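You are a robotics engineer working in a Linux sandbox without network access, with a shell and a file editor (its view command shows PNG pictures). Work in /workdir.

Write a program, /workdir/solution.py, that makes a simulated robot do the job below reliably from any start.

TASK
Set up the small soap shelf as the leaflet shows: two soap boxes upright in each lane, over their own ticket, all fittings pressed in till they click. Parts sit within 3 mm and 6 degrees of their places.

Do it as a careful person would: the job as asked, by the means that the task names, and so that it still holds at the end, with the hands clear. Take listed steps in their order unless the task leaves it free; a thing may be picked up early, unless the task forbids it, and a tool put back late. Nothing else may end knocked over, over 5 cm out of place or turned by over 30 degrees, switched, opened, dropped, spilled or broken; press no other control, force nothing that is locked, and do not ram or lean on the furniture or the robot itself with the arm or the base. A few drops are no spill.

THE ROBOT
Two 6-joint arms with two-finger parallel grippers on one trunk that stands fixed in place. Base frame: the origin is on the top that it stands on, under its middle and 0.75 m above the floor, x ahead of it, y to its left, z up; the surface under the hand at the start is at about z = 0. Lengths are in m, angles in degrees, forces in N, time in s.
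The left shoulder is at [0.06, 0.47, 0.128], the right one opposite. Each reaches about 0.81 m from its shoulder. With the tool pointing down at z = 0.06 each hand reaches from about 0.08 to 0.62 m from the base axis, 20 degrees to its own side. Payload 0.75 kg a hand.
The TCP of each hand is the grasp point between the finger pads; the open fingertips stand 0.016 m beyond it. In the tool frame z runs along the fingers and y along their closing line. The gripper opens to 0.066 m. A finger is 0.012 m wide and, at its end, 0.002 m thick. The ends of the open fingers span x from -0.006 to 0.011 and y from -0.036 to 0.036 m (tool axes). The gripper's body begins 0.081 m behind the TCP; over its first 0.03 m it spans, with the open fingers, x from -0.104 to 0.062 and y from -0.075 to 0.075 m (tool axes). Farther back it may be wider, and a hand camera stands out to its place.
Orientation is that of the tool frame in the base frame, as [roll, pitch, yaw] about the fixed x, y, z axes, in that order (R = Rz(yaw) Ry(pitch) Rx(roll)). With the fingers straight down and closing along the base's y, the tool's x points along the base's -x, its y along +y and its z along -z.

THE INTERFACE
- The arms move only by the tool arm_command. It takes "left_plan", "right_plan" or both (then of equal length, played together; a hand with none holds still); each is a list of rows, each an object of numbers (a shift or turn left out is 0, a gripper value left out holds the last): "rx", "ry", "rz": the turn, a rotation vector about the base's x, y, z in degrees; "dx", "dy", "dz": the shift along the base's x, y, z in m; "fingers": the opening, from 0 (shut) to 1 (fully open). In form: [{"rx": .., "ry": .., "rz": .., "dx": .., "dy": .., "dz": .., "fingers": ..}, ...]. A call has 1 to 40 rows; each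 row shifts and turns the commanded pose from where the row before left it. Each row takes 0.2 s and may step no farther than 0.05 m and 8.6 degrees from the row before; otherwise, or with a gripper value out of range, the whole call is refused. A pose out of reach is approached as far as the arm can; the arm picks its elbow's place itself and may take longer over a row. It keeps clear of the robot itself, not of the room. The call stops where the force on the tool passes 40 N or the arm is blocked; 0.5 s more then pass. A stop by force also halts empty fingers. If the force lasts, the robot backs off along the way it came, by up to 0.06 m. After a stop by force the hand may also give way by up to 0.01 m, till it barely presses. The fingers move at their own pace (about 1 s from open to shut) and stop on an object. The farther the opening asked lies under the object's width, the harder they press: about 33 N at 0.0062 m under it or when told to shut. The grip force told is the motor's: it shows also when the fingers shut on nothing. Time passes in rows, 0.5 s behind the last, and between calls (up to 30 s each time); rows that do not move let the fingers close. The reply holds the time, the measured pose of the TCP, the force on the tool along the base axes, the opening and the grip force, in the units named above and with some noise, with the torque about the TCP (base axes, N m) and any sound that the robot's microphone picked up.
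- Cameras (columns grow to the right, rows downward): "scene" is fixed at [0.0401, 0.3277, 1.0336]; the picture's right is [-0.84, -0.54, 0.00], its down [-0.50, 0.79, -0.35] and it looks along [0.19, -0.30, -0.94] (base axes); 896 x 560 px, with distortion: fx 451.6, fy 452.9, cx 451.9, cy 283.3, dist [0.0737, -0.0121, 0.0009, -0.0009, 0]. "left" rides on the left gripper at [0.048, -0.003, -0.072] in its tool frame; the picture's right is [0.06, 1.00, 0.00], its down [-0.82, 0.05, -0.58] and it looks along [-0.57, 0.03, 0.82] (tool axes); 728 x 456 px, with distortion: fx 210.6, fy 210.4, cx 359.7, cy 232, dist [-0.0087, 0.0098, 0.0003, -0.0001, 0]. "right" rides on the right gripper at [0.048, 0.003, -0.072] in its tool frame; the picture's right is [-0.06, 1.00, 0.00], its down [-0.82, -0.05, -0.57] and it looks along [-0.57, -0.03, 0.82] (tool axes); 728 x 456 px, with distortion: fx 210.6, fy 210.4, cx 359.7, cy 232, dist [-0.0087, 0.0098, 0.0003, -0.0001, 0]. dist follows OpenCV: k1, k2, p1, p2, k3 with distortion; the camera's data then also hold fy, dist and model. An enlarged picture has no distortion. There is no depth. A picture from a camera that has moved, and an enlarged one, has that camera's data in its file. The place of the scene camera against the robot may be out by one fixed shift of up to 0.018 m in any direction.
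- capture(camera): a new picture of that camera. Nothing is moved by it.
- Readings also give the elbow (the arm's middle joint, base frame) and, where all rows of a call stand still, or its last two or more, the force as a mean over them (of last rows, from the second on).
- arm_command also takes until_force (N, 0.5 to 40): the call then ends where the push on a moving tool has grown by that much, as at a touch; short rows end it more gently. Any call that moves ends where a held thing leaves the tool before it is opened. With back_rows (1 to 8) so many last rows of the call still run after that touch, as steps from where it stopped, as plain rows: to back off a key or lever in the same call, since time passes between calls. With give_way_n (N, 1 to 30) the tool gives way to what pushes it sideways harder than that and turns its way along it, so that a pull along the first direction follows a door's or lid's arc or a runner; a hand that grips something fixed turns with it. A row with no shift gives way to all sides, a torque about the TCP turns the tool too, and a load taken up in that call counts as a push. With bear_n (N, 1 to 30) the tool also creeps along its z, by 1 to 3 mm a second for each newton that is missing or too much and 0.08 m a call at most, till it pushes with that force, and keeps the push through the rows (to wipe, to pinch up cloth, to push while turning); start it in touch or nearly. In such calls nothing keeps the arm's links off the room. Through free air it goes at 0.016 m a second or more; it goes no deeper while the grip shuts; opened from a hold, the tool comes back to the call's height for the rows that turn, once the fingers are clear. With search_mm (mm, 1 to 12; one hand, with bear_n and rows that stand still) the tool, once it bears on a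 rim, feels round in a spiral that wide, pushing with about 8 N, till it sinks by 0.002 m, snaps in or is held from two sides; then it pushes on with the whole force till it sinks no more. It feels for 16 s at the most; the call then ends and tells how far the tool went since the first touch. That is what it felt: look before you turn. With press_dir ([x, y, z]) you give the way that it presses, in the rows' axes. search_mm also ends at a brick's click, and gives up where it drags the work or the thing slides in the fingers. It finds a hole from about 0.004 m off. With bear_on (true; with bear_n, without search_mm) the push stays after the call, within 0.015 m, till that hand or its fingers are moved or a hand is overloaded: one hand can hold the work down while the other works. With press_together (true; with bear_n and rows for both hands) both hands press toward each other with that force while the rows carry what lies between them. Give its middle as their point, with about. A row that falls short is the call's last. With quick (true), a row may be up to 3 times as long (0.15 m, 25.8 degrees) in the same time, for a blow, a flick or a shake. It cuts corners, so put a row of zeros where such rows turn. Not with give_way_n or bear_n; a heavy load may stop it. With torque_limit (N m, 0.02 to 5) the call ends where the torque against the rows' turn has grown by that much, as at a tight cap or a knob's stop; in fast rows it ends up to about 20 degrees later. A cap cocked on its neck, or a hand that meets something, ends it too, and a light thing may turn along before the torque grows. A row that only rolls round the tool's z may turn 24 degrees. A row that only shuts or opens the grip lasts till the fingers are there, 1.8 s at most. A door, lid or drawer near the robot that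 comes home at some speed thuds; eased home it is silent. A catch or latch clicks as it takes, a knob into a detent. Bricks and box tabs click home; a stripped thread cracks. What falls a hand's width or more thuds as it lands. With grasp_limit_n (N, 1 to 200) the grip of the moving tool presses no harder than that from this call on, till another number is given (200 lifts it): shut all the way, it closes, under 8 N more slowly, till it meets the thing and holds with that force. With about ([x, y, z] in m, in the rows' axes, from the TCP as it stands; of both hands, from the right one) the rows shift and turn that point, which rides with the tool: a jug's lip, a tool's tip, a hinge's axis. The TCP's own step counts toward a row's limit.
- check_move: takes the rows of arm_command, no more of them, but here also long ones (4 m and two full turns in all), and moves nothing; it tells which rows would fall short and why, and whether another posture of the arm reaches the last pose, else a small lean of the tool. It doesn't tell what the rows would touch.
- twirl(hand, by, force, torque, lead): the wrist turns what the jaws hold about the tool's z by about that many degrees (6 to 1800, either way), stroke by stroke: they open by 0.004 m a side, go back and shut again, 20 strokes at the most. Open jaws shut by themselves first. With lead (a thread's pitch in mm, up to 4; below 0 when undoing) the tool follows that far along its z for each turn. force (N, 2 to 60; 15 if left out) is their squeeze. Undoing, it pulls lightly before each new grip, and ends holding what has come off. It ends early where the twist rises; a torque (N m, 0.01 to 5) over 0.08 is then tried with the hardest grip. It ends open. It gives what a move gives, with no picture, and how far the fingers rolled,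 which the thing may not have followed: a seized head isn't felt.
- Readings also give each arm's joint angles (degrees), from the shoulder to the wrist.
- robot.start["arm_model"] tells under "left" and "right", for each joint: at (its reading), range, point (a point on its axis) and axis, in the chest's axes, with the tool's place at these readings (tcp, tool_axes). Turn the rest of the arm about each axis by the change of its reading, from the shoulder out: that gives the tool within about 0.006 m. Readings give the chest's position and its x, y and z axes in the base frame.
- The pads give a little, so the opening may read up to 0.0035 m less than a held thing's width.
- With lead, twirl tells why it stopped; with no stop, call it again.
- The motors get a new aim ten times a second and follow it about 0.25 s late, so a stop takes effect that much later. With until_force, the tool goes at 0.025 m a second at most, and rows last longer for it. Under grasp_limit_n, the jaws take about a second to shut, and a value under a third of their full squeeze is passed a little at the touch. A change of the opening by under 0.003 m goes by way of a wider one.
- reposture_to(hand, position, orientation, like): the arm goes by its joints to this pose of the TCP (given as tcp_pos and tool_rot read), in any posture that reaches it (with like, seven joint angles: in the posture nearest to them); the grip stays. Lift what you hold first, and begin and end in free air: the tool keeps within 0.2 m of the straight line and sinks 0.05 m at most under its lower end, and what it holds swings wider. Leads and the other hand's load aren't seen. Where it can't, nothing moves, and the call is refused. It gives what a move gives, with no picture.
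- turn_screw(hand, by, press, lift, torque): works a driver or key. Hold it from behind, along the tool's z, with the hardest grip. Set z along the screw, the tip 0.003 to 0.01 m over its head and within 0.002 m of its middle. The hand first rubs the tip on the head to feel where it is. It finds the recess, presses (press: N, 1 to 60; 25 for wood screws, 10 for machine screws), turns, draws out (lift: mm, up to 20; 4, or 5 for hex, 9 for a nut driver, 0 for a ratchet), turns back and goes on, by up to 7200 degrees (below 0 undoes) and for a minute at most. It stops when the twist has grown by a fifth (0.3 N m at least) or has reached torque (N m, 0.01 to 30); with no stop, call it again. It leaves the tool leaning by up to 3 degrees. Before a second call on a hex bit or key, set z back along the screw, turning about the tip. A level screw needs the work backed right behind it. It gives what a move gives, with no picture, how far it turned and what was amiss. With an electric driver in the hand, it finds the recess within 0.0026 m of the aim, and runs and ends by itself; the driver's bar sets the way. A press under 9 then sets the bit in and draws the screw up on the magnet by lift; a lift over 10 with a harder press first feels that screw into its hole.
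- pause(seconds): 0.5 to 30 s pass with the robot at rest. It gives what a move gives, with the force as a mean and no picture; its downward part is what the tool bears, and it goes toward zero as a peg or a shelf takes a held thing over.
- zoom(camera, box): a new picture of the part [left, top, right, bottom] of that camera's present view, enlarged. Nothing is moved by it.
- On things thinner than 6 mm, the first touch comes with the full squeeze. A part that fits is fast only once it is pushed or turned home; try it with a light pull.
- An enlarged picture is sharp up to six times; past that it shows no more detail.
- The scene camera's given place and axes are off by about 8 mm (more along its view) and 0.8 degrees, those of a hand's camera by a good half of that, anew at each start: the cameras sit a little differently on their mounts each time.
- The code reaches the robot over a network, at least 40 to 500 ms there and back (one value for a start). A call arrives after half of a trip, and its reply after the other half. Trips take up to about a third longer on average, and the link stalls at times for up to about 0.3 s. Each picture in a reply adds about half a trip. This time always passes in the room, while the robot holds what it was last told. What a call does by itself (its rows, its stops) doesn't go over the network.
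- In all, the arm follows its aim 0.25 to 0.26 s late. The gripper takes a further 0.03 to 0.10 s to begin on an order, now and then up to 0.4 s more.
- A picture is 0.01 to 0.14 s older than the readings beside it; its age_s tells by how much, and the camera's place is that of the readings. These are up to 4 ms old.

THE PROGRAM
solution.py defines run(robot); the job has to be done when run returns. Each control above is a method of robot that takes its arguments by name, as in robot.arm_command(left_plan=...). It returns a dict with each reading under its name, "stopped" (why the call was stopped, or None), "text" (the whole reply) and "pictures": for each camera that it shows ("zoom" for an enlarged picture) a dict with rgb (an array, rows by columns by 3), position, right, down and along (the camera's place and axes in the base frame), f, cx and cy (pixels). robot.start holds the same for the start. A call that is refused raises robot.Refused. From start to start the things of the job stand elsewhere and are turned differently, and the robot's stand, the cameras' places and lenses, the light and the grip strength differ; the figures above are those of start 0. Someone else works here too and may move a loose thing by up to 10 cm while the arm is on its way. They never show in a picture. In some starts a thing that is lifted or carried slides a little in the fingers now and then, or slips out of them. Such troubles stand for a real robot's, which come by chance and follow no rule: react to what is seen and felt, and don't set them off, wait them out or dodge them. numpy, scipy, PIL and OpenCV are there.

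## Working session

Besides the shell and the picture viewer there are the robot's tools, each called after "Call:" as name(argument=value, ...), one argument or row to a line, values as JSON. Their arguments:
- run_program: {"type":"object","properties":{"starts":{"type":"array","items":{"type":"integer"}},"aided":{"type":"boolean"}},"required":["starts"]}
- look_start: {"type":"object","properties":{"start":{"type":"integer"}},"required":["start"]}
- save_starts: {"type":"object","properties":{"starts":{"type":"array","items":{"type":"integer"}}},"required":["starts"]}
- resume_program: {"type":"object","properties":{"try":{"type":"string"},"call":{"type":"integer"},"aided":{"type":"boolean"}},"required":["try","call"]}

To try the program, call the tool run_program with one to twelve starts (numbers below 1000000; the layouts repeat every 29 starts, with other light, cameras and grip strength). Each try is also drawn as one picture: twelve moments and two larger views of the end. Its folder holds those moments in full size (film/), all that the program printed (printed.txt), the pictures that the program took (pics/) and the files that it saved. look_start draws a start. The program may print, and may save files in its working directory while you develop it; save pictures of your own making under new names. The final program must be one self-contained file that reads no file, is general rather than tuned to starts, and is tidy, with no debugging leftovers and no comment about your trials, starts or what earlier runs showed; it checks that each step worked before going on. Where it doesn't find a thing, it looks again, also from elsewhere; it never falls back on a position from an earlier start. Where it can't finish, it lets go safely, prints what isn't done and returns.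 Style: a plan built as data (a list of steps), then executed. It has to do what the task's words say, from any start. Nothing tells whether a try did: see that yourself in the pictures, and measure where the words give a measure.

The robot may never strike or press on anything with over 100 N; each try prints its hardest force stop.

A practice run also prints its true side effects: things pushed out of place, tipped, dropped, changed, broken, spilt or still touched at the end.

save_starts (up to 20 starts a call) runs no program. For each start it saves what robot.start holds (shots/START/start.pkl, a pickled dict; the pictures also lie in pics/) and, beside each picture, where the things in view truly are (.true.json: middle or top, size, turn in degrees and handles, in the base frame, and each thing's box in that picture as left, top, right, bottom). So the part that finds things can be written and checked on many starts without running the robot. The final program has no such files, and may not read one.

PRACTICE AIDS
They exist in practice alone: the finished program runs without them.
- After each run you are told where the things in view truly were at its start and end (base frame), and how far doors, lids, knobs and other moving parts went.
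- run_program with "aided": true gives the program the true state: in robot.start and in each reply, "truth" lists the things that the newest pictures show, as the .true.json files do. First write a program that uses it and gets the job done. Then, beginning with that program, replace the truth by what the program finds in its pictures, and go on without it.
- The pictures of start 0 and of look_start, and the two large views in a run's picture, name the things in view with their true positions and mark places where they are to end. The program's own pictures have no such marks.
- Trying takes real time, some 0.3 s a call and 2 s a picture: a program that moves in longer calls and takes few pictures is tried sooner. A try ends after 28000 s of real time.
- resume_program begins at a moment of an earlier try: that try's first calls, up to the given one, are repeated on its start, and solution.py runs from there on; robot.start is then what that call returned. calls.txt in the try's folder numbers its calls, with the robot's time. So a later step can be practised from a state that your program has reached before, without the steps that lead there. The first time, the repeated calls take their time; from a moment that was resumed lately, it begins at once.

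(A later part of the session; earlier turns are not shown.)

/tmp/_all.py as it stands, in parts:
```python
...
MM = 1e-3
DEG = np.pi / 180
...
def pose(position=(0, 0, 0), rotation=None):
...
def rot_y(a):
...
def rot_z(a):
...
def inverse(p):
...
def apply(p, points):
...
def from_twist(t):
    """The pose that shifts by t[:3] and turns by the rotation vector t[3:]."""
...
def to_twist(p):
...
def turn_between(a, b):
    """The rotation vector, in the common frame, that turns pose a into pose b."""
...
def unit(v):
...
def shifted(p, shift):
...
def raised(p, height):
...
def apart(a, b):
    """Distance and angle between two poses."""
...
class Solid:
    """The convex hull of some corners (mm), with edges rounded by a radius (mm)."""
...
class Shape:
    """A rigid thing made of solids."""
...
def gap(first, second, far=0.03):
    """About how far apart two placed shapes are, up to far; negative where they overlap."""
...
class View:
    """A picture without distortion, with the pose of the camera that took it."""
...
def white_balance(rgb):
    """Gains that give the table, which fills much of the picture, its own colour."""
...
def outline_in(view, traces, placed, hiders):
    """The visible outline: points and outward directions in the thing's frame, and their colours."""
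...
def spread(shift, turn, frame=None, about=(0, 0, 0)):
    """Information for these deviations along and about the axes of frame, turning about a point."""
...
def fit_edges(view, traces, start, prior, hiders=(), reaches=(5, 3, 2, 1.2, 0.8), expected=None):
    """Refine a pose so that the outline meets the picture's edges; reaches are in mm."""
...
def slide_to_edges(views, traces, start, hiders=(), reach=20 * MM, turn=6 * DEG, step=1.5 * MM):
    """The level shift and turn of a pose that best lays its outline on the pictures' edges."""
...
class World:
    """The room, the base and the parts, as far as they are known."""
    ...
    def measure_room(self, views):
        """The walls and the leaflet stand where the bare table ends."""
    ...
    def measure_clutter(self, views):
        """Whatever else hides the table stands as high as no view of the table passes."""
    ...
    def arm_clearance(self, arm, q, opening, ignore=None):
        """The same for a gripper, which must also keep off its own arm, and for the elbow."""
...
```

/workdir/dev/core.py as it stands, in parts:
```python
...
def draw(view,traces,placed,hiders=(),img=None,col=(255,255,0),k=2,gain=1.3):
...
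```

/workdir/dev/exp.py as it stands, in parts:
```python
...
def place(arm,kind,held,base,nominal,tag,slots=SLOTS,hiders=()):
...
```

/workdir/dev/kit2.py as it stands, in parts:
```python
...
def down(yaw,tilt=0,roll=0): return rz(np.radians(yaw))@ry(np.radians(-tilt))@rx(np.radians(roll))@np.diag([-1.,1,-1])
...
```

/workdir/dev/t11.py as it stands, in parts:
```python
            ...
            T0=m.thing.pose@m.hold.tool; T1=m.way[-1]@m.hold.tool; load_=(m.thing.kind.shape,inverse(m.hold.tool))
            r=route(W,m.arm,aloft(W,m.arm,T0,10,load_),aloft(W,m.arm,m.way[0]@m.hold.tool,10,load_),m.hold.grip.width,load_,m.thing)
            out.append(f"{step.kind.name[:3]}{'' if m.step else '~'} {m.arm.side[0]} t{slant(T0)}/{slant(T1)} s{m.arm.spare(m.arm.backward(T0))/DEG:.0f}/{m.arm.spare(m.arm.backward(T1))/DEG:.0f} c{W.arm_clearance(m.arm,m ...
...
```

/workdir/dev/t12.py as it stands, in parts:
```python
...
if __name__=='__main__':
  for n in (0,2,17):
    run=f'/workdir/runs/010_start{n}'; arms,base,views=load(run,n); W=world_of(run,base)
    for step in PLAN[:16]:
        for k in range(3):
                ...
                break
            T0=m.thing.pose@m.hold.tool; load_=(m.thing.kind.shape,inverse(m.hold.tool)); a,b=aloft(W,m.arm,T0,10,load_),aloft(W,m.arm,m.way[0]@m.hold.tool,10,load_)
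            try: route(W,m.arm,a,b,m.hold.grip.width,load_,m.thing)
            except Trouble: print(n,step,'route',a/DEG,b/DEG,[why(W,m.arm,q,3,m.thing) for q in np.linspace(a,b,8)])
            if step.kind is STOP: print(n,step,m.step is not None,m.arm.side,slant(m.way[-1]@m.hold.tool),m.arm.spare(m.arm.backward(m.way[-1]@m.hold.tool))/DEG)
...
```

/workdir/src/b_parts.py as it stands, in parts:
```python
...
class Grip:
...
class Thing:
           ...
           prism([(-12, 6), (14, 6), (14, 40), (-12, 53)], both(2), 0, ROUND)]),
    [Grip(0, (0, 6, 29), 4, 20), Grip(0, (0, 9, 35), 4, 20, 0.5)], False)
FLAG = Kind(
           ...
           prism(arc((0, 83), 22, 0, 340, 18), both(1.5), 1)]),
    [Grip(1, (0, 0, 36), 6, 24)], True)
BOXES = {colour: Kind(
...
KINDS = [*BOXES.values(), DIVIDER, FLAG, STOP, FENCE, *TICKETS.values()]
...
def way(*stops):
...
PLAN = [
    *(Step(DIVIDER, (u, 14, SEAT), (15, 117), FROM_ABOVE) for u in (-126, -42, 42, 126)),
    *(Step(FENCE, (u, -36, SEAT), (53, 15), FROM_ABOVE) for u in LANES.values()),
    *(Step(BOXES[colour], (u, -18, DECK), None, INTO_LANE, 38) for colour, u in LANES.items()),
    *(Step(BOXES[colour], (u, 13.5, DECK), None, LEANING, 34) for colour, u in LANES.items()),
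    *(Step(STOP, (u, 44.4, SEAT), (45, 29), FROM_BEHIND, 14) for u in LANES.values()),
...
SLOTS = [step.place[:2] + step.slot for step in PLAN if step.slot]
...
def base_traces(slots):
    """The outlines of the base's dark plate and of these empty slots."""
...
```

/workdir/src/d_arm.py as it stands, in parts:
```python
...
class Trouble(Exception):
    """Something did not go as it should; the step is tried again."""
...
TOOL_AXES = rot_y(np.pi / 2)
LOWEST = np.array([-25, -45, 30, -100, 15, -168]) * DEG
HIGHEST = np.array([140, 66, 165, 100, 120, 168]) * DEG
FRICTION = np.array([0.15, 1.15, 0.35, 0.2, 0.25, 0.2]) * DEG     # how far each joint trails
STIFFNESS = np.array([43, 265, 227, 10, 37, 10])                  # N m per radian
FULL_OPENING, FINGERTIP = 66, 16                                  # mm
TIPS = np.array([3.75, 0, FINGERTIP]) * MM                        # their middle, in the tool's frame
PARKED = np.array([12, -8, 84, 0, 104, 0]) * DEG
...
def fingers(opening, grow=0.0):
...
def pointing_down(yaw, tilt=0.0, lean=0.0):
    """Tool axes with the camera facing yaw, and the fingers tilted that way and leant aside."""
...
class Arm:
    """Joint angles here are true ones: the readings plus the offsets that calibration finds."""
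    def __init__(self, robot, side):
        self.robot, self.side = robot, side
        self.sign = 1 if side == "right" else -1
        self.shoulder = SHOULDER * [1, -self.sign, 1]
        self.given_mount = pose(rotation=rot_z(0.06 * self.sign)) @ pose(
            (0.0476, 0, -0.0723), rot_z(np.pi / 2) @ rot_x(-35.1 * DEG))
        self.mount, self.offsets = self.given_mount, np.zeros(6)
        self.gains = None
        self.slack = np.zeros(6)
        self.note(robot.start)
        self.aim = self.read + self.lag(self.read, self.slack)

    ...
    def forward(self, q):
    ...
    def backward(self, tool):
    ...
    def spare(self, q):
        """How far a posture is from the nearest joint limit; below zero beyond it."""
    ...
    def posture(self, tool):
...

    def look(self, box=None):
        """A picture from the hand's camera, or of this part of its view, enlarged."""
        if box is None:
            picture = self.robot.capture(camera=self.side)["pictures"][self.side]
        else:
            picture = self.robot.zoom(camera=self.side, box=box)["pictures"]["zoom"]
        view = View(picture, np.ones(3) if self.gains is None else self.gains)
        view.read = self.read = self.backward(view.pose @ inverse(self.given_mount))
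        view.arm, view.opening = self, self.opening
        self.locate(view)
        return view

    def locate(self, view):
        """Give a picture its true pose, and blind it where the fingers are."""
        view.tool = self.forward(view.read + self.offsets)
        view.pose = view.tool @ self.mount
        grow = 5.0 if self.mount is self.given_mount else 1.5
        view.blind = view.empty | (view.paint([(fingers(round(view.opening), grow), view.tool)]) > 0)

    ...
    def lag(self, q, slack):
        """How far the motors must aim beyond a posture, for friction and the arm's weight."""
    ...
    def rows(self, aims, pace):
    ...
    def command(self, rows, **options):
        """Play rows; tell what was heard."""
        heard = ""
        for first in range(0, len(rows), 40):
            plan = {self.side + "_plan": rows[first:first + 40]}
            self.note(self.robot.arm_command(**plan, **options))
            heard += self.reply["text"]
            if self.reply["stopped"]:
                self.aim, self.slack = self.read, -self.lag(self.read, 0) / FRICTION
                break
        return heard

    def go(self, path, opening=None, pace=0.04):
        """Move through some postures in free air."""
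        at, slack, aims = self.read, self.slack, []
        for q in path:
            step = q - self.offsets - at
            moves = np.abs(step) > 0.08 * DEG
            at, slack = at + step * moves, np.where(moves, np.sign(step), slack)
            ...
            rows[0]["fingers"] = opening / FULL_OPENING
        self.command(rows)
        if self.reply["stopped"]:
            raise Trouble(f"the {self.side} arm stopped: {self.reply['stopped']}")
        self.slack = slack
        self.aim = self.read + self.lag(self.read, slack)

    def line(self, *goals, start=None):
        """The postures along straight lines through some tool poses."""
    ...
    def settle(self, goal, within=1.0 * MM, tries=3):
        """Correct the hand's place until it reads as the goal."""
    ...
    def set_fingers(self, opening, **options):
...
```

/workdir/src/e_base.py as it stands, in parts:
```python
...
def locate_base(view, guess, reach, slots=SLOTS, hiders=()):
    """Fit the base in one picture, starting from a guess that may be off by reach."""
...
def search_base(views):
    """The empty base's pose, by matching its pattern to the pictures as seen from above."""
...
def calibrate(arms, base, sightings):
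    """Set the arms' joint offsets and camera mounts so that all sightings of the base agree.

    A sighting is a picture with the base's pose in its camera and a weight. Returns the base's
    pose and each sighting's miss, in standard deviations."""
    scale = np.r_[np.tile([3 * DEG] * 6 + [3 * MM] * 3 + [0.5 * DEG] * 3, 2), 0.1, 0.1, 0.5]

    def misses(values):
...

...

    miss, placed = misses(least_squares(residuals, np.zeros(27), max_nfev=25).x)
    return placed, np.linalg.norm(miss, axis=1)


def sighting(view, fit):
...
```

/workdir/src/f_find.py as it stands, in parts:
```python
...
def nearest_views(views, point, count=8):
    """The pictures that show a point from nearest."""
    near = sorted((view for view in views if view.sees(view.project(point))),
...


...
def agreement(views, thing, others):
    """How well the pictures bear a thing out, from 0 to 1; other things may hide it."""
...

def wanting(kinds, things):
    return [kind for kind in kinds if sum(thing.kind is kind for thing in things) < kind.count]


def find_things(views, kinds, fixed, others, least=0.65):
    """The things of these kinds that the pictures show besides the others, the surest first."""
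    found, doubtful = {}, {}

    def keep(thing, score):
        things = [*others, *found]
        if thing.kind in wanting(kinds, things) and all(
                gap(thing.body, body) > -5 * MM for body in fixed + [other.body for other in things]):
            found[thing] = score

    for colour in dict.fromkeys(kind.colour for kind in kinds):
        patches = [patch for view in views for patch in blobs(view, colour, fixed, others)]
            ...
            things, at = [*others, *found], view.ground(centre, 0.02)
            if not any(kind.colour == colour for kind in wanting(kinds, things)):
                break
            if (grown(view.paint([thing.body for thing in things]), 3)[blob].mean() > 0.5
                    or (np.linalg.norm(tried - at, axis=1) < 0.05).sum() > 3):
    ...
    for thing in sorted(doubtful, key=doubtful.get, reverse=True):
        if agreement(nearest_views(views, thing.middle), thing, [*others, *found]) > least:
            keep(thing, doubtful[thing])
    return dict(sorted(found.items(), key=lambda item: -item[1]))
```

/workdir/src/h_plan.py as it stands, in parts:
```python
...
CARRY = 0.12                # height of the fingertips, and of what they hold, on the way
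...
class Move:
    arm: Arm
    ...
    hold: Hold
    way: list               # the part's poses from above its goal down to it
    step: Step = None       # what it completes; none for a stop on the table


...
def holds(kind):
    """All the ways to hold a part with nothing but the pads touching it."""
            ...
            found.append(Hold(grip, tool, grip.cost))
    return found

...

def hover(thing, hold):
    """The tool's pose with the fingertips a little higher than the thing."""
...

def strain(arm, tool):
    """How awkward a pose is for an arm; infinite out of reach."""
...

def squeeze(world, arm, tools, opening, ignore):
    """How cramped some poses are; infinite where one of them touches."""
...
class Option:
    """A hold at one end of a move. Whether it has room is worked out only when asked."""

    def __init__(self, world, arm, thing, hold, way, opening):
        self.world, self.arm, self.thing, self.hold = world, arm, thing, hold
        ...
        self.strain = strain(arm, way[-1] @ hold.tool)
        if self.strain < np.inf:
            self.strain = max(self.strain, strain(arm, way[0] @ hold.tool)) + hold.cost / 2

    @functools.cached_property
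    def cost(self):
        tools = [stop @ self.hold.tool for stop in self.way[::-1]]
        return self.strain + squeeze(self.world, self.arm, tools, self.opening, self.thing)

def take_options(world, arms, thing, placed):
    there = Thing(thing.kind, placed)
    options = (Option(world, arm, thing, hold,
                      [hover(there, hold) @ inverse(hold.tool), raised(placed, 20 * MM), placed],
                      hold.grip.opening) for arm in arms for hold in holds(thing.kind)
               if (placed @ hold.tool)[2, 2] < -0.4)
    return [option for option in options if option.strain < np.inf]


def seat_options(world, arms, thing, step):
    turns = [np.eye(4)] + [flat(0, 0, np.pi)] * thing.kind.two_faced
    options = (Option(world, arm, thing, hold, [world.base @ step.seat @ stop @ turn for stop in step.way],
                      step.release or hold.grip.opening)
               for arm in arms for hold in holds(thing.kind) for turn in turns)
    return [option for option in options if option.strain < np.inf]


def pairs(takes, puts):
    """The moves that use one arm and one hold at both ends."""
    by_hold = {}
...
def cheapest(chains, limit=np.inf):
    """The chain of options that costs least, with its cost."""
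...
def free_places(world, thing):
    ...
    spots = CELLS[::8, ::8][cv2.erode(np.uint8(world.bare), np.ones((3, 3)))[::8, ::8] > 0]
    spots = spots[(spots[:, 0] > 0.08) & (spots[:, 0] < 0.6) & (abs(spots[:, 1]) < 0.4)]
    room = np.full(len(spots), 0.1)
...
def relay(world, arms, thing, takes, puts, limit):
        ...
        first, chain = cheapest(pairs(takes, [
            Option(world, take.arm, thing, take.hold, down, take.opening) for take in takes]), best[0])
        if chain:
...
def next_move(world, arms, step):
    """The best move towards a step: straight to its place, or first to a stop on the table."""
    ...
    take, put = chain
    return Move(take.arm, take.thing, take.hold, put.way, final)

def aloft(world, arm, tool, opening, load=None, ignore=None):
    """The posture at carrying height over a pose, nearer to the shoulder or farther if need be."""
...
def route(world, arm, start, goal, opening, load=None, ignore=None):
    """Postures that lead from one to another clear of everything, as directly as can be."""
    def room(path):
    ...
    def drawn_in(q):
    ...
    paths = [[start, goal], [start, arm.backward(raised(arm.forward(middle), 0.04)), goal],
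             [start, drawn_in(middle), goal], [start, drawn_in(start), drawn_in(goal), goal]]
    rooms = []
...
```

```bash
cd /workdir; python3 - <<'E'
s=open('src/b_parts.py').read()
s=s.replace("Grip(0, (0, 9, 35), 4, 20, 0.5)","Grip(0, (0, 9, 37), 4, 20, 0.5)")
open('src/b_parts.py','w').write(s)

s=open('src/f_find.py').read()
s=s.replace('''            if not any(kind.colour == colour for kind in wanting(kinds, things)):
                break
''','')
s=s.replace('''        things = [*others, *found]
        if thing.kind in wanting(kinds, things) and all(
                gap(thing.body, body) > -5 * MM for body in fixed + [other.body for other in things]):
            found[thing] = score
''','''        if all(gap(thing.body, body) > -5 * MM for body in fixed + [t.body for t in [*others, *found]]):
            found[thing] = score
''')
s=s.replace('''        if agreement(nearest_views(views, thing.middle), thing, [*others, *found]) > least:
''','''        things = [*others, *found]
        if thing.kind in wanting(things) and agreement(nearest_views(views, thing.middle), thing, things) > least:
''')
s=s.replace('''def wanting(kinds, things):
    return [kind for kind in kinds if''','''def wanting(things):
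    return [kind for kind in KINDS if''')
s=s.replace("def find_things(views, kinds, fixed, others, least=0.65):","def find_things(views, fixed, others, least=0.65):").replace("The things of these kinds that the pictures show besides the others, the surest first.","The parts that the pictures show besides the others, each with its score.").replace("dict.fromkeys(kind.colour for kind in kinds)","dict.fromkeys(kind.colour for kind in KINDS)").replace("    return dict(sorted(found.items(), key=lambda item: -item[1]))","    return found")
open('src/f_find.py','w').write(s)

s=open('src/d_arm.py').read()
s=s.replace("LOWEST = np.array([-25, -45, 30,","LOWEST = np.array([-25, -45, 26,")
i=s.index("    def look(self"); j=s.index("    def locate(self")
s=s[:i]+'''    def look(self):
        view = View(self.robot.capture(camera=self.side)["pictures"][self.side], self.gains)
        view.read = self.read = self.backward(view.pose @ inverse(self.given_mount))
        view.arm, view.opening = self, self.opening
        self.locate(view)
        return view

'''+s[j:]
s=s.replace("        self.gains = None\n","        self.gains = np.ones(3)\n")
s=s.replace('''    def go(self, path, opening=None, pace=0.04):
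        """Move through some postures in free air."""''','''    def go(self, path, opening=None, pace=0.04, touching=False):
        """Move through some postures; tell what was heard."""''')
s=s.replace('''        self.command(rows)
        if self.reply["stopped"]:
            raise Trouble(f"the {self.side} arm stopped: {self.reply['stopped']}")
        self.slack = slack
        self.aim = self.read + self.lag(self.read, slack)
''','''        heard = self.command(rows)
        self.slack = slack
        self.aim = aims[-1] if touching else self.read + self.lag(self.read, slack)
        return heard

    def push(self, depth):
        """Aim deeper against something, so that the force on it grows straight down."""
        jacobian = self.jacobian(self.joints)
        give = jacobian[2] / STIFFNESS
        aim = self.aim - give * depth / (jacobian[2] @ give)
        heard = self.command(self.rows([aim], 0.005))
        self.aim = aim
        return heard

    def relax(self):
        """Stop pushing, without moving."""
        aim = self.read + self.lag(self.read, self.slack)
        self.command(self.rows([aim], 0.015))
        self.aim = aim
''')
s=s.replace('''                self.aim, self.slack = self.read, -self.lag(self.read, 0) / FRICTION
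                break
        return heard''','''                self.aim, self.slack = self.read, np.clip(-self.lag(self.read, 0) / FRICTION, -1, 1)
                raise Trouble(f"the {self.side} arm stopped: {self.reply['stopped']}")
        return heard''')
s=s.replace('''            heard += self.reply["text"]
''','''            heard += self.reply["text"].partition("heard:")[2]
''')
open('src/d_arm.py','w').write(s)

s=open('src/h_plan.py').read()
s=s.replace('''        if self.strain < np.inf:
            self.strain = max(self.strain, strain(arm, way[0] @ hold.tool)) + hold.cost / 2
''','''        if self.strain < np.inf:
            entry = within_reach(arm, way[0], hold.tool)
            self.way = [entry, *way[1:]]
            self.strain = max(self.strain, strain(arm, entry @ hold.tool), strain(arm, way[1] @ hold.tool))
            self.strain += hold.cost / 2
''')
s=s.replace('''def squeeze(''','''def within_reach(arm, placed, tool):
    """A part's pose, leant towards the shoulder if the arm that holds it needs that."""
    across = np.cross((0, 0, 1), unit((arm.shoulder - placed[:3, 3]) * (1, 1, 0)))
    for lean in (0, 4, 8, 12):
        leant = pose(placed[:3, 3], cv2.Rodrigues(across * lean * DEG)[0] @ placed[:3, :3])
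        if arm.backward(leant @ tool)[2] > LOWEST[2] + 12 * DEG:
            break
    return leant


def squeeze(''')
s=s.replace('''    way: list               # the part's poses from above its goal down to it
''','''    hover: np.ndarray       # the tool's pose over the part, from where it looks
    way: list               # the part's poses from above its goal down to it
''').replace("Move(take.arm, take.thing, take.hold, put.way, final)","Move(take.arm, take.thing, take.hold, take.way[0] @ take.hold.tool, put.way, final)")
s+='''

def vantages(world, arm, target, count, besides=()):
    """Some postures, unlike each other and those besides, from which the camera sees a point."""
    found = []
    for yaw, tilt, lean, side, far in itertools.product(
            range(0, 360, 24), (-30, -15, 0, 20), (-15, 0, 15), (-0.6, 0, 0.6), (0.24, 0.3)):
        axes = pointing_down(yaw * DEG, tilt * DEG, lean * DEG)
        tool = pose(target - axes @ apply(arm.mount, unit(np.array([side, -0.55, 1])) * far), axes)
        if tool[2, 3] > CARRY + 0.03 and arm.spare(q := arm.backward(tool)) > 5 * DEG:
            found.append(q)
    chosen = []
    while found and len(chosen) < count:
        others = np.array([*besides, *chosen] or [PARKED])
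        unlike = np.linalg.norm((np.array(found)[:, None] - others) * (2, 2, 2, 2, 2, 0.6), axis=2).min(1)
        q = found.pop(int(unlike.argmax()))
        if world.arm_clearance(arm, q, FULL_OPENING) > 15 * MM:
            chosen.append(q)
    return sorted(chosen, key=lambda q: q[5])
'''
open('src/h_plan.py','w').write(s)
E
cat > src/i_job.py <<'E'
# ---------------------------------------------------------------- the work

# Postures from which each hand looks over its half of the table: waist, radius, tilt and roll.
SWEEP = [(75, 0.38, 5, 0), (42, 0.42, 15, 0), (20, 0.41, 18, 0), (0, 0.40, 20, 0), (14, 0.45, 0, -90),
         (5, 0.38, 5, -90), (8, 0.28, 0, -90), (15, 0.36, 10, 0), (45, 0.31, 0, 0), (88, 0.31, 0, 0),
         (90, 0.32, 0, 165), (55, 0.33, 0, 165), (15, 0.35, 0, 165)]


@dataclass
class Load:
    arm: Arm
    thing: Thing
    hold: Hold
    pose: np.ndarray        # of the part in the tool's frame

    @property
    def body(self):
        return self.thing.kind.shape, self.pose


class Job:
    def __init__(self, robot):
        self.arms = [Arm(robot, side) for side in ("left", "right")]
        for arm in self.arms:
            arm.gains = white_balance(robot.start["pictures"][arm.side]["rgb"])
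        self.world = World()
        self.load = None
        self.done = []

    # getting about

    def travel(self, arm, tool, opening=None):
        """Rise, cross over and come down to a pose; the other arm makes room first."""
        for other in self.arms:
            if other is not arm:
                self.park(other)
        self.cross(arm, tool, opening)

    def cross(self, arm, tool, opening=None):
        wide = round(max(arm.opening, opening or 0) / 6) * 6
        load = (self.load.body, self.load.thing) if self.load and self.load.arm is arm else (None, None)
        start, goal = (aloft(self.world, arm, end, wide, *load) for end in (arm.tool, tool))
        arm.go(arm.line(arm.forward(start)) + route(self.world, arm, start, goal, wide, *load)
               + arm.line(tool, start=arm.forward(goal)), opening)

    def park(self, arm):
        if np.abs(arm.read - PARKED).max() > 8 * DEG:
            self.cross(arm, arm.forward(PARKED + arm.offsets))

    # looking

    def sweep(self):
        views = []
        for arm in self.arms:
            for waist, radius, tilt, roll in SWEEP:
                facing = rot_z(arm.sign * waist * DEG)
                arm.go([arm.posture(pose(arm.shoulder * (1, 1, 0) + facing @ (radius, 0, 0.23),
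                                         facing @ rot_y(-tilt * DEG) @ pointing_down(arm.sign * roll * DEG)))],
                       FULL_OPENING)
                views.append(arm.look())
            arm.go([PARKED])
        return views

    def survey(self):
        """Find the base, calibrate both arms by it, then measure all that stands on the table."""
        world, sightings = self.world, []
        for arm in self.arms:
            arm.go([PARKED])
        views = self.sweep()
        world.base = search_base(views)

        def sight(view):
            view.arm.locate(view)
            if (np.linalg.norm(view.pose[:3, 3] - world.base[:3, 3]) < 0.42
                    and len(outline_in(view, base_traces(SLOTS), world.base, ())[0]) > 300):
                known = sum(seen[0].arm is view.arm for seen in sightings)
                fit = locate_base(view, world.base, (36 if known < 4 else 20) * MM)
                if fit.support > 0.7:
                    sightings.append(sighting(view, fit))
                    world.base = calibrate(self.arms, world.base, sightings)

        for view in sorted(views, key=lambda view: np.linalg.norm(view.pose[:3, 3] - world.base[:3, 3])):
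            sight(view)
        for arm in self.arms:
            had = [view.read + arm.offsets for view, *_ in sightings if view.arm is arm]
            for q in vantages(world, arm, world.base[:3, 3], 6, had):
                self.travel(arm, arm.forward(q))
                views.append(arm.look())
                sight(views[-1])
            if sum(view.arm is arm for view, *_ in sightings) < 4:
                raise Trouble(f"the {arm.side} hand does not see the base well enough")
        for view in views:
            view.arm.locate(view)
        world.measure_room(views)
        world.things = list(find_things(views, world.fixed, []))
        world.measure_clutter(views)

    def take_in(self, views):
        """Forget the loose things that these pictures show to be gone, and add the new ones."""
        world = self.world
        for thing in world.things[:]:
            if not thing.fitted and not (self.load and thing is self.load.thing) and gone(views, thing):
                world.things.remove(thing)
        world.things += find_things(views, world.fixed, world.things)

    def look_around(self, arm, point):
        views = []
        for q in vantages(self.world, arm, point * (1, 1, 0), 4):
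            self.travel(arm, arm.forward(q), None if self.load else FULL_OPENING)
            views.append(arm.look())
        self.take_in(views)

    def hiders(self, thing):
        return [other.body for other in self.world.things
                if other is not thing and np.linalg.norm(other.middle - thing.middle) < 0.2]

    def refit(self, view, thing):
        """Fit a thing that rests on something, near where it is thought to be."""
        traces, hiders = thing.kind.traces, self.hiders(thing)
        guess = slide_to_edges([view], traces, thing.pose, hiders, 9 * MM, 8 * DEG)
        prior = spread(np.array((8, 8, 1.5)) * MM, np.array((0.7, 0.7, 8)) * DEG, guess[:3, :3])
        return fit_edges(view, traces, guess, prior, hiders, (3, 2, 1.2, 0.8))

    def measure_load(self, view):
        """See how the part sits between the fingers."""
        load = self.load
        traces = load.thing.kind.traces
        prior = spread(np.array((4, 0.7, 4)) * MM, np.array((1.5, 8, 1.5)) * DEG, load.pose[:3, :3],
                       apply(inverse(load.pose), TIPS))
        fit = fit_edges(view, traces, view.tool @ load.pose, prior, (), (3, 2, 1.2, 0.8))
        DEV.held(view, load, fit)
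        if fit.support < 0.5:
            raise Trouble(f"the {load.thing.kind.name} does not sit in the fingers as it should")
        load.pose = inverse(view.tool) @ fit.pose
        load.thing.pose = fit.pose

    def measure_base(self, view):
        """The base's pose as this picture has it."""
        empty = [step.place[:2] + step.slot for step in PLAN if step.slot and step not in self.done]
        hiders = [thing.body for thing in self.world.things
                  if np.linalg.norm(thing.middle - self.world.base[:3, 3]) < 0.25]
        eye = apply(inverse(self.world.base), view.pose[:3, 3])
        fit = fit_edges(view, base_traces(empty), self.world.base, spread(0.8 * MM, 0.3 * DEG, about=eye),
                        hiders, (3, 2, 1.2, 0.8))
        DEV.base(view, self, empty, hiders, fit)
        return fit.pose if fit.support > 0.5 and fit.count > 30 else self.world.base

    # handling

    def follow(self, arm, tool, within=5 * MM):
        """Move carefully to a pose near things, and make sure that nothing was in the way."""
        arm.go(arm.line(tool), pace=0.015)
        DEV.moved(arm, tool)
        if apart(arm.tool, tool)[0] > within:
            raise Trouble("something is in the way of the hand")

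    def pick(self, move):
        arm, thing, grip = move.arm, move.thing, move.hold.grip
        self.travel(arm, move.hover, FULL_OPENING)
        view = arm.look()
        fit = self.refit(view, thing)
        DEV.seen(view, self, thing, fit)
        if fit.support < 0.55:
            self.world.things.remove(thing)
            self.look_around(arm, thing.middle)
            raise Trouble(f"the {thing.kind.name} is not where it was")
        change, thing.pose = fit.pose @ inverse(thing.pose), fit.pose
        tool = thing.pose @ move.hold.tool
        arm.go(arm.line(change @ move.hover), grip.opening)
        for height in (24, 9, 0):
            self.follow(arm, raised(tool, height * MM))
        arm.set_fingers(0)
        DEV.gripped(arm, grip)
        if not grip.width - min(4, 0.8 * grip.width) < arm.opening < grip.width + 1.5:
            raise Trouble(f"the fingers did not close on the {thing.kind.name}")
        held = inverse(arm.tool) @ thing.pose
        held[1, 3] -= apply(held, np.array(grip.tips) * MM)[1]
        self.load = Load(arm, thing, move.hold, held)
        arm.go(arm.line(raised(arm.tool, 20 * MM), change @ move.hover), pace=0.015)

    def put(self, move):
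        arm, load, step = move.arm, self.load, move.step
        self.travel(arm, move.way[0] @ inverse(load.pose))
        view = arm.look()
        self.measure_load(view)
        change = self.measure_base(view) @ inverse(self.world.base) if step else np.eye(4)
        tools = [change @ stop @ inverse(load.pose) for stop in move.way]
        for tool in tools[1:-1]:
            self.follow(arm, tool)
            arm.settle(tool, 1.3 * MM, 2)
        if step and step.slot:
            self.press(arm, tools[-1])
        else:
            arm.go(arm.line(raised(tools[-1], -MM)), pace=0.008, touching=True)
            DEV.moved(arm, tools[-1])
            if apart(arm.tool, tools[-1])[0] > 4 * MM:
                raise Trouble(f"the {load.thing.kind.name} does not come down")
        arm.relax()
        arm.set_fingers(step and step.release or load.hold.grip.opening)
        self.load, thing = None, load.thing
        thing.pose = move.way[-1]
        away = apply(thing.pose, thing.kind.shape.corners)[:, 2].max() + 18 * MM - apply(arm.tool, TIPS)[2]
        up = move.way[-1][:3, 2] if thing.pose[2, 2] > 0.9 else np.eye(3)[2]
        entry = within_reach(arm, shifted(thing.pose, up * max(away, 40 * MM)), inverse(load.pose))
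        arm.go(arm.line(shifted(arm.tool, up * 20 * MM), entry @ inverse(load.pose)), pace=0.012)
        if step:
            thing.pose, thing.fitted = self.world.base @ step.seat, True
            self.done.append(step)
            DEV.check(self, arm, thing)

    def press(self, arm, tool):
        """Push a fitting home until it clicks."""
        heard = arm.go(arm.line(tool), pace=0.008, touching=True)
        DEV.moved(arm, tool, heard)
        for depth in (8, 5, 5, 5, 4):
            if "snap" in heard:
                return
            heard = arm.push(depth * MM)
            DEV.moved(arm, tool, heard)
        if "snap" not in heard:
            raise Trouble("the fitting does not click")

    def carry_out(self, step):
        for _ in range(4):
            move = next_move(self.world, self.arms, step)
            DEV.move(self, step, move)
            self.pick(move)
            self.put(move)
            if move.step:
                return
E
cat > dev/devtools.py <<'E'
from load import *
import core,time
KIND={k.name:k for k in KINDS}
def tw(a,b): return to_twist(inverse(a)@b)/[MM,MM,MM,DEG,DEG,DEG]
def f1(a): return '['+' '.join('%.1f'%x for x in a)+']'
def slant(T): return round(np.degrees(np.arccos(min(1,-T[2,2]))))
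class Dev:
    n=0; f=None; frame=np.eye(4)
    def log(s,*a):
        if s.f is None: s.f=open('log.txt','w')
        print(*a,file=s.f,flush=True)
    def save(s,tag,img): cv2.imwrite(f'v{s.n:02d}{tag}.jpg',img[:,:,::-1])
    def move(s,job,step,m):
        s.n+=1; s.job=job; s.frame=job.world.base
        s.log(f'#{s.n} call {s.calls()} t={m.arm.reply["t"]:.0f} {step} {m.arm.side} {"final" if m.step else "RELAY to "+f1(m.way[-1][:3,3]/MM)} from {f1(m.thing.middle/MM)} tips {m.hold.grip.tips} slant {slant(m.thing.pose@m.hold.tool)}/{slant(m.way[-1]@m.hold.tool)}')
        s.dump(job)
    def calls(s): return getattr(s.job.arms[0].robot,'n','?')
    def dump(s,job):
        w=job.world
        pickle.dump(dict(base=w.base,arms=[(a.offsets,a.mount,a.gains,a.aim,a.slack) for a in job.arms],things=[(t.kind.name,t.pose,t.fitted) for t in w.things],room=[x.corners for x in w.room.solids],clutter=w.clutter.astype('f4'),bare=w.bare,done=[PLAN.index(d) for d in job.done]),open(f'state{s.calls()}.pkl','wb'))
    def seen(s,view,job,thing,fit):
        s.log(f'  seen {fit.support:.2f} {fit.count} {f1(tw(thing.pose,fit.pose))}'); s.save('a',draw(view,thing.kind.traces,fit.pose,job.hiders(thing)))
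    def held(s,view,load,fit):
        s.log(f'  held {fit.support:.2f} {fit.count} {f1(tw(view.tool@load.pose,fit.pose))} open {load.arm.opening:.1f}'); s.img=draw(view,load.thing.kind.traces,fit.pose); s.save('b',s.img)
    def base(s,view,job,empty,hiders,fit):
        at=np.eye(4); at[:3,3]=apply(inverse(job.world.base),view.tool[:3,3])*(1,1,0)
        s.log(f'  base {fit.support:.2f} {fit.count} {f1(tw(job.world.base@at,fit.pose@at))}'); s.save('b',draw(view,base_traces(empty),fit.pose,hiders,img=s.img,col=(255,0,255)))
    def moved(s,arm,tool,heard=''):
        R=s.frame[:3,:3]; s.log(f'    at {f1((apply(arm.tool,TIPS)-apply(tool,TIPS))@R/MM)} {f1(turn_between(tool,arm.tool)@R/DEG)} F {f1(arm.force@R)} {heard.strip()}')
    def gripped(s,arm,grip): s.log(f'  gripped {arm.opening:.1f} of {grip.width} F {arm.reply[arm.side+"_grip_force"]}')
    def check(s,job,arm,thing):
        arm.set_fingers(66); view=arm.look(); fit=job.refit(view,thing); s.log(f'  check {fit.support:.2f} {fit.count} {f1(tw(thing.pose,fit.pose))}'); s.save('c',draw(view,thing.kind.traces,fit.pose,job.hiders(thing)))
DEV=core.DEV=Dev()
class Counted:
    def __init__(s,robot,n=0): s.r=robot; s.n=n; s.start=robot.start; s.Refused=robot.Refused
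    def __getattr__(s,k):
        def call(**kw):
            s.n+=1; r=getattr(s.r,k)(**kw)
            if 'heard' in r['text'] or r['stopped']: DEV.log('    >> call',s.n,r['stopped'] or '',r['text'].partition('heard')[2].strip())
            return r
        return call
def restore(robot,path,n):
    d=pickle.load(open(path,'rb')); robot.start.setdefault('pictures',{})
    for side in('left','right'): robot.start['pictures'].setdefault(side,{'rgb':np.zeros((4,4,3),'u1')})
    job=Job(Counted(robot,n)); w=job.world; w.base=d['base']
    for a,c in zip(job.arms,d['arms']):
        a.offsets,a.mount,a.gains=c[:3]
        if len(c)>3: a.aim,a.slack=c[3:]
    w.things=[Thing(KIND[k],p,f) for k,p,f in d['things']]; w.room=Shape([Solid(c/MM) for c in d['room']],12*MM); w.clutter=d['clutter']; w.bare=d['bare']; job.done=[PLAN[i] for i in d['done']]
    DEV.job=job
    return job
E
python3 - <<'E'
s=open('/workdir/src/e_base.py').read()
s=s.replace('''A sighting is a picture with the base's pose in its camera and a weight. Returns the base's
    pose and each sighting's miss, in standard deviations."""''','''A sighting is a picture, the base's pose in its camera and a weight. Returns the base's pose."""''')
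s=s.replace('''    miss, placed = misses(least_squares(residuals, np.zeros(27), max_nfev=25).x)
    return placed, np.linalg.norm(miss, axis=1)''','''    return misses(least_squares(residuals, np.zeros(27), max_nfev=25).x)[1]''')
open('/workdir/src/e_base.py','w').write(s)
E
cat > solution.py <<'E'
import sys; sys.path.insert(0,'/workdir/dev')
from devtools import *
def run(robot):
    job=Job(Counted(robot)); DEV.job=job
    job.survey()
    DEV.log('things',[(t.kind.name,f1(t.middle/MM),t.upright) for t in job.world.things], 'wanting',[k.name for k in wanting(job.world.things)])
    try:
        for step in PLAN: job.carry_out(step)
    except Trouble as e:
        print('TROUBLE',e); DEV.log('TROUBLE',e)
    print(len(job.done),'done')
E
cd dev; sed -i 's/load_),aloft/load_,m.thing),aloft/; s/hold.tool,10,load_)/hold.tool,10,load_,m.thing)/' t11.py; python3 t11.py 010_start17 | tail -1
```

```text
orange ticket [((0, 1, 12), [-90, -80, -70, -60, -50, -40, -30, -20, -15, -10, -5, 0, 5, 10, 15, 20, 30, 40, 50, 60, 70, 80, 90])]
Traceback (most recent call last):
  File "/workdir/dev/t11.py", line 19, in <module>
    r=route(W,m.arm,aloft(W,m.arm,T0,10,load_,m.thing),aloft(W,m.arm,m.way[0]@m.hold.tool,10,load_,m.thing),m.hold.grip.width,load_,m.thing)
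  File "/tmp/_all.py", line 1412, in route
    raise Trouble(f"no free way for the {arm.side} arm")
core.Trouble: no free way for the right arm
```

```bash
cd /workdir/dev; sed -i 's/for n in (0,2,17)/for n in (17,)/; s/PLAN\[:16\]/PLAN/; s/aloft(W,m.arm,T0,10,load_),aloft(W,m.arm,m.way\[0\]@m.hold.tool,10,load_)/aloft(W,m.arm,T0,10,load_,m.thing),aloft(W,m.arm,m.way[0]@m.hold.tool,10,load_,m.thing)/; s/for q in np.linspace(a,b,8)\])/for q in np.linspace(a,b,8)],[round(W.clearance((load_[0],m.arm.forward(q)@load_[1]),m.thing)\/MM) for q in np.linspace(a,b,12)])/' t12.py; python3 t12.py
```

```text
17 the lavender box at -84, 13.5 mm on the base route [ 74.73 -20.81 121.64   4.39  76.61 -59.69] [ 85.87  45.98  28.64   0.37 100.39  -4.04] [[], [], [], [], [], [('stand', 7)], [('stand', 5)], []] [20, 20, 20, 20, 20, 20, 20, 20, 20, 20, 20, 20]
17 the back stop at -84, 44.4 mm on the base True left 0 24.625405591447876
17 the back stop at 0, 44.4 mm on the base no back stop can be brought to its place
left 0.6 0.889852804554649 15 [('olive box', 6)]
left 0.7 1.529253686543041 20 [('olive box', 4)]
left 0.7 1.383716956387358 10 [('olive box', 4)]
left 1.4 1.4096217653981478 10 [('olive box', 8)]
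17 the back stop at 84, 44.4 mm on the base no back stop can be brought to its place
right 0.6 0.8894157773668201 15 [('orange box', 6)]
right 0.8 1.6511437478452575 20 [('orange box', 4)]
right 1.5 2.1089948099953952 10 [('orange box', 4)]
```

```bash
cd /workdir; python3 - <<'E'
s=open('src/h_plan.py').read()
i=s.index('def take_options'); j=s.index('def seat_options')
s=s[:i]+'''def take_options(world, arms, thing, placed):
    """Ways to take a part; where they are poor, also with the fingers leaning, which tip it a little."""
    options = []
    for leans in ((0,), (-8, 8), (-16, 16)):
        for arm, hold, lean in itertools.product(arms, holds(thing.kind), leans):
            grip = hold.grip
            tips, axis = np.array(grip.tips) * MM, np.cross(placed[2, :3], np.eye(3)[grip.axis])
            tipped = placed @ pose(tips) @ from_twist(np.r_[0, 0, 0, axis * lean * DEG]) @ pose(-tips)
            opening = grip.opening + 2 * round((thing.kind.height - grip.tips[2]) * abs(lean) * DEG)
            if (tipped @ hold.tool)[2, 2] < -0.4 and opening <= FULL_OPENING:
                way = [raised(tipped, height) for height in (rise(thing.kind, tipped, hold), 20 * MM, 0)]
                options.append(Option(world, arm, thing, hold, way, opening, abs(lean) / 6))
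        options = [option for option in options if option.strain < np.inf]
        if cheapest([[option] for option in options], 2.5)[1]:
            break
    return options


'''+s[j:]
i=s.index('def hover('); j=s.index('def strain')
s=s[:i]+'''def rise(kind, placed, hold):
    """How far the fingers must rise from a hold to be well above the part."""
    top = apply(placed, kind.shape.corners)[:, 2].max()
    return max(top + 18 * MM - apply(placed @ hold.tool, TIPS)[2], 45 * MM)


'''+s[j:]
s=s.replace("def __init__(self, world, arm, thing, hold, way, opening):","def __init__(self, world, arm, thing, hold, way, opening, extra=0.0):").replace("self.strain += hold.cost / 2","self.strain += hold.cost / 2 + extra")
s=s.replace('''    hover: np.ndarray       # the tool's pose over the part, from where it looks
''','''    take: list              # the tool's poses from above the part down to it
    opening: float          # of the fingers on that way
''').replace("take.way[0] @ take.hold.tool, put.way, final)","[stop @ take.hold.tool for stop in take.way],\n                take.opening, put.way, final)")
s=s.replace("Option(world, take.arm, thing, take.hold, down, take.opening)","Option(world, take.arm, thing, take.hold, down, take.hold.grip.opening)")
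s=s.replace('''             [start, drawn_in(middle), goal], ''','''             [start, middle - (12 * DEG, 0, 0, 0, 0, 0), goal],
             [start, drawn_in(middle), goal], ''')
s=s.replace("(spots[:, 0] > 0.08)","(spots[:, 0] > 0.13)")
open('src/h_plan.py','w').write(s)
s=open('src/b_parts.py').read()
s=s.replace('''    @functools.cached_property
    def rests(self):
        """The ways''','''    @property
    def height(self):
        return self.shape.corners[:, 2].max() / MM

    @functools.cached_property
    def rests(self):
        """The ways''')
s=s.replace("[Grip(0, (0, 6, 29), 4, 20), Grip(0, (0, 9, 37), 4, 20, 0.5)]","[Grip(0, (0, 6, 29), 4, 20), Grip(0, (0, 9, 37), 4, 20, 0.5), Grip(1, (0, 0, 26), 28, 46, 1.5),\n     Grip(1, (-14, -12.5, 40), 3, 22, 1.5), Grip(1, (14, -12.5, 40), 3, 22, 1.5)]")
s=s.replace("[Grip(1, (0, 0, 36), 6, 24)]","[Grip(1, (0, 0, 36), 6, 24), Grip(0, (0, 0, 9), 20, 60, 2.0)]") if 0 else s
open('src/b_parts.py','w').write(s)
s=open('src/i_job.py').read()
s=s.replace("self.travel(arm, move.hover, FULL_OPENING)","self.travel(arm, move.take[0], FULL_OPENING)")
s=s.replace('''        tool = thing.pose @ move.hold.tool
        arm.go(arm.line(change @ move.hover), grip.opening)
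''','''        hover, tool = change @ move.take[0], change @ move.take[-1]
        arm.go(arm.line(hover), move.opening)
''')
s=s.replace('''        held = inverse(arm.tool) @ thing.pose
''','''        held = inverse(arm.tool) @ tool @ inverse(move.hold.tool)
''').replace("change @ move.hover), pace","hover), pace")
s=s.replace('''        away = apply(thing.pose, thing.kind.shape.corners)[:, 2].max() + 18 * MM - apply(arm.tool, TIPS)[2]
        up = move.way[-1][:3, 2] if thing.pose[2, 2] > 0.9 else np.eye(3)[2]
        entry = within_reach(arm, shifted(thing.pose, up * max(away, 40 * MM)), inverse(load.pose))
''','''        up = thing.pose[:3, 2]
        entry = within_reach(arm, shifted(thing.pose, up * rise(thing.kind, thing.pose, load.hold)),
                             inverse(load.pose))
''')
open('src/i_job.py','w').write(s)
E
cd dev; python3 t11.py 010_start17 010_start9 | tail -2 & python3 t11.py 010_start0 010_start16| tail -2; wait
```

```text
0 13 div l t0/0 s42/38 c16/10 r1 1s | div l t0/0 s38/24 c10/10 r1 1s | div r t10/10 s17/37 c15/9 r1 0s | div~ l t0/0 s40/44 c16/16 r1 4s | div r t5/5 s15/43 c16/8 r1 0s | fro l t0/0 s36/36 c9/3 r1 1s | fro l t0/0 s22/21 c9/3 r1 1s | fro l t10/10 s27/6 c6/2 r2 1s | lav r t10/10 s22/20 c9/14 r1 0s | oli r t0/0 s32/31 c20/17 r1 0s | ora r t0/0 s39/45 c20/17 r1 0s | lav r t20/23 s37/18 c13/2 r1 0s | oli r t5/13 s40/23 c19/3 r1 0s | ora r t10/16 s29/40 c12/3 r1 0s | bac l t5/5 s16/25 c16/11 r1 0s | bac l t15/15 s37/17 c10/5 r1 0s | bac~ l t40/50 s36/15 c15/20 r2 2s | bac r t0/0 s37/36 c10/7 r1 0s | lav l t0/0 s16/40 c10/4 r1 0s | oli r t5/5 s23/32 c2/1 r2 0s | ora r t20/20 s10/36 c8/2 r1 0s | fla r t0/0 s27/45 c12/8 r1 0s
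16 19 div l t5/5 s17/38 c16/9 r1 1s | div l t0/0 s45/28 c16/10 r1 1s | div l t5/5 s43/13 c14/10 r1 0s | div~ l t10/10 s10/32 c11/14 r1 4s | div r t0/0 s31/34 c9/9 r1 0s | fro l t0/0 s28/40 c9/3 r1 1s | fro l t0/0 s34/26 c9/3 r1 1s | fro l t10/10 s29/17 c3/2 r1 0s | lav l t0/0 s39/40 c20/16 r1 0s | oli r t5/5 s38/19 c14/15 r1 0s | ora r t0/0 s44/33 c20/17 r1 0s | lav~ r t0/0 s35/40 c20/20 r1 3s | lav l t0/12 s33/29 c20/3 r1 0s | oli r t20/23 s34/19 c12/2 r1 1s | ora r t5/13 s41/23 c16/3 r1 1s | bac l t5/5 s23/28 c12/11 r1 0s | bac l t10/10 s29/20 c12/7 r1 0s | bac~ l t0/0 s28/33 c18/20 r1 2s | bac r t0/0 s38/22 c20/7 r1 0s | FAIL no lavender ticket can be brought to its place | oli r t0/0 s31/22 c10/4 r1 0s | ora r t5/5 s9/38 c10/4 r1 0s | fla r t0/0 s45/45 c11/8 r1 0s
17 166 div l t0/0 s36/35 c14/10 r1 1s | div l t5/5 s39/20 c8/10 r1 1s | div l t10/10 s33/13 c15/9 r1 0s | div~ l t5/5 s34/35 c7/16 r1 5s | div r t0/0 s39/23 c16/10 r1 0s | fro l t0/0 s24/37 c9/3 r1 1s | fro l t0/0 s13/23 c9/3 r1 1s | fro l t10/10 s19/14 c8/2 r2 1s | lav~ r t0/0 s47/40 c9/20 r1 4s | lav l t0/0 s33/37 c20/8 r1 0s | oli r t20/20 s29/18 c14/12 r1 0s | ora r t0/0 s29/21 c18/17 r1 0s | lav~ r t5/5 s27/37 c9/20 r1 3s | lav l t0/12 s40/22 c20/3 r1 0s | oli~ r t0/0 s40/44 c17/20 r1 2s | oli l t20/23 s31/20 c18/2 r1 0s | ora r t20/23 s47/20 c20/2 r1 0s | bac l t0/0 s43/25 c17/7 r1 1s | bac~ l t10/10 s20/34 c10/9 r1 124s | bac l t15/15 s23/19 c20/5 r1 0s | bac~ l t10/10 s14/37 c20/20 r2 19s | bac r t15/15 s18/17 c20/5 r1 0s | lav l t0/0 s41/40 c10/4 r1 0s | oli r t10/10 s46/13 c9/3 r1 0s | ora l t10/10 s32/13 c9/3 r1 0s | fla r t0/0 s18/36 c20/8 r1 0s
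9 48 div l t0/0 s29/44 c12/10 r1 1s | div l t0/0 s39/44 c7/10 r1 1s | div l t0/0 s17/34 c13/9 r1 0s | div l t0/0 s23/19 c16/10 r1 0s | fro l t0/0 s10/41 c9/3 r1 1s | fro l t5/5 s35/42 c6/3 r1 2s | fro l t10/10 s6/27 c8/2 r1 1s | lav~ r t0/0 s45/24 c8/20 r1 5s | lav l t0/0 s47/48 c20/11 r1 0s | oli~ r t10/10 s15/32 c20/20 r1 5s | oli l t0/0 s47/45 c20/7 r1 0s | ora l t0/0 s30/33 c20/17 r1 0s | lav~ r t5/5 s28/28 c10/20 r1 5s | lav l t0/12 s40/41 c20/3 r1 1s | oli~ r t0/0 s40/32 c20/20 r1 4s | oli l t0/12 s40/33 c20/3 r1 1s | ora l t20/23 s13/32 c20/2 r1 0s | bac l t0/0 s38/44 c18/7 r1 0s | bac l t0/0 s9/35 c10/7 r2 1s | bac~ l t0/0 s-15/33 c-1/12 r2 17s | bac l t0/0 s28/22 c11/7 r1 0s | lav l t15/15 s30/27 c9/3 r2 0s | oli l t0/0 s37/38 c10/4 r1 0s | ora l t0/0 s18/37 c10/4 r1 0s | fla r t5/5 s47/18 c7/9 r1 0s
```

Call:
run_program(
  starts=[3],
)

```text
start 3: the program ran to its end; ended at 407 s after 245 calls; force stops 0; side effects: lane lavender is still touched; picture: runs/012_start3/film.png
truly, at the start (base frame, m): slotted shelf base middle [0.378, 0.05, 0.011], turned -90.0 degrees; lavender soap box middle [0.594, -0.257, 0.026], turned 88.0 degrees; lavender soap box middle [0.405, -0.165, 0.026], turned -42.0 degrees; olive soap box middle [0.404, -0.355, 0.026], turned -1.0 degrees; olive soap box middle [0.101, -0.174, 0.026], turned 101.0 degrees; orange soap box middle [0.303, -0.302, 0.026], turned -59.0 degrees; orange soap box middle [0.222, -0.002, 0.026], turned -173.0 degrees; lane divider middle [0.216, 0.204, 0.023], turned 46.0 degrees; lane divider middle [0.258, 0.347, 0.023], turned -31.0 degrees; lane divider middle [0.25, 0.471, 0.023], turned -114.0 degrees; lane divider middle [0.413, 0.541, 0.023], turned -1.0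 degrees; front fence middle [0.5, 0.141, 0.014], turned 71.0 degrees; back stop middle [0.595, 0.309, 0.028], turned -131.0 degrees; lavender price ticket middle [0.43, 0.258, 0.016], turned -141.0 degrees; front fence middle [0.637, 0.506, 0.014], turned 107.0 degrees; back stop middle [0.555, 0.402, 0.028], turned -117.0 degrees
truly, at the end (base frame, m): slotted shelf base middle [0.378, 0.05, 0.011], turned -90.0 degrees; lavender soap box middle [0.594, -0.257, 0.026], turned 88.0 degrees; lavender soap box middle [0.362, 0.132, 0.097], turned 90.0 degrees; olive soap box middle [0.404, -0.355, 0.026], turned -1.0 degrees; olive soap box middle [0.101, -0.174, 0.026], turned 101.0 degrees; orange soap box middle [0.303, -0.302, 0.026], turned -59.0 degrees; orange soap box middle [0.222, -0.002, 0.026], turned -173.0 degrees; lane divider middle [0.392, 0.176, 0.037], turned 90.0 degrees; lane divider middle [0.392, 0.008, 0.037], turned 90.0 degrees; lane divider middle [0.392, 0.092, 0.037], turned -90.0 degrees; lane divider middle [0.392, -0.076, 0.037], turned -90.0 degrees; front fence middle [0.342, 0.134, 0.028], turned 90.0 degrees; back stop middle [0.595, 0.309, 0.028], turned -131.0 degrees; lavender price ticket middle [0.43, 0.258, 0.016], turned -141.0 degrees; front fence middle [0.342, 0.05, 0.028], turned 90.0 degrees; back stop middle [0.555, 0.402, 0.028], turned -117.0 degrees
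TROUBLE something is in the way of the hand
7 done
```

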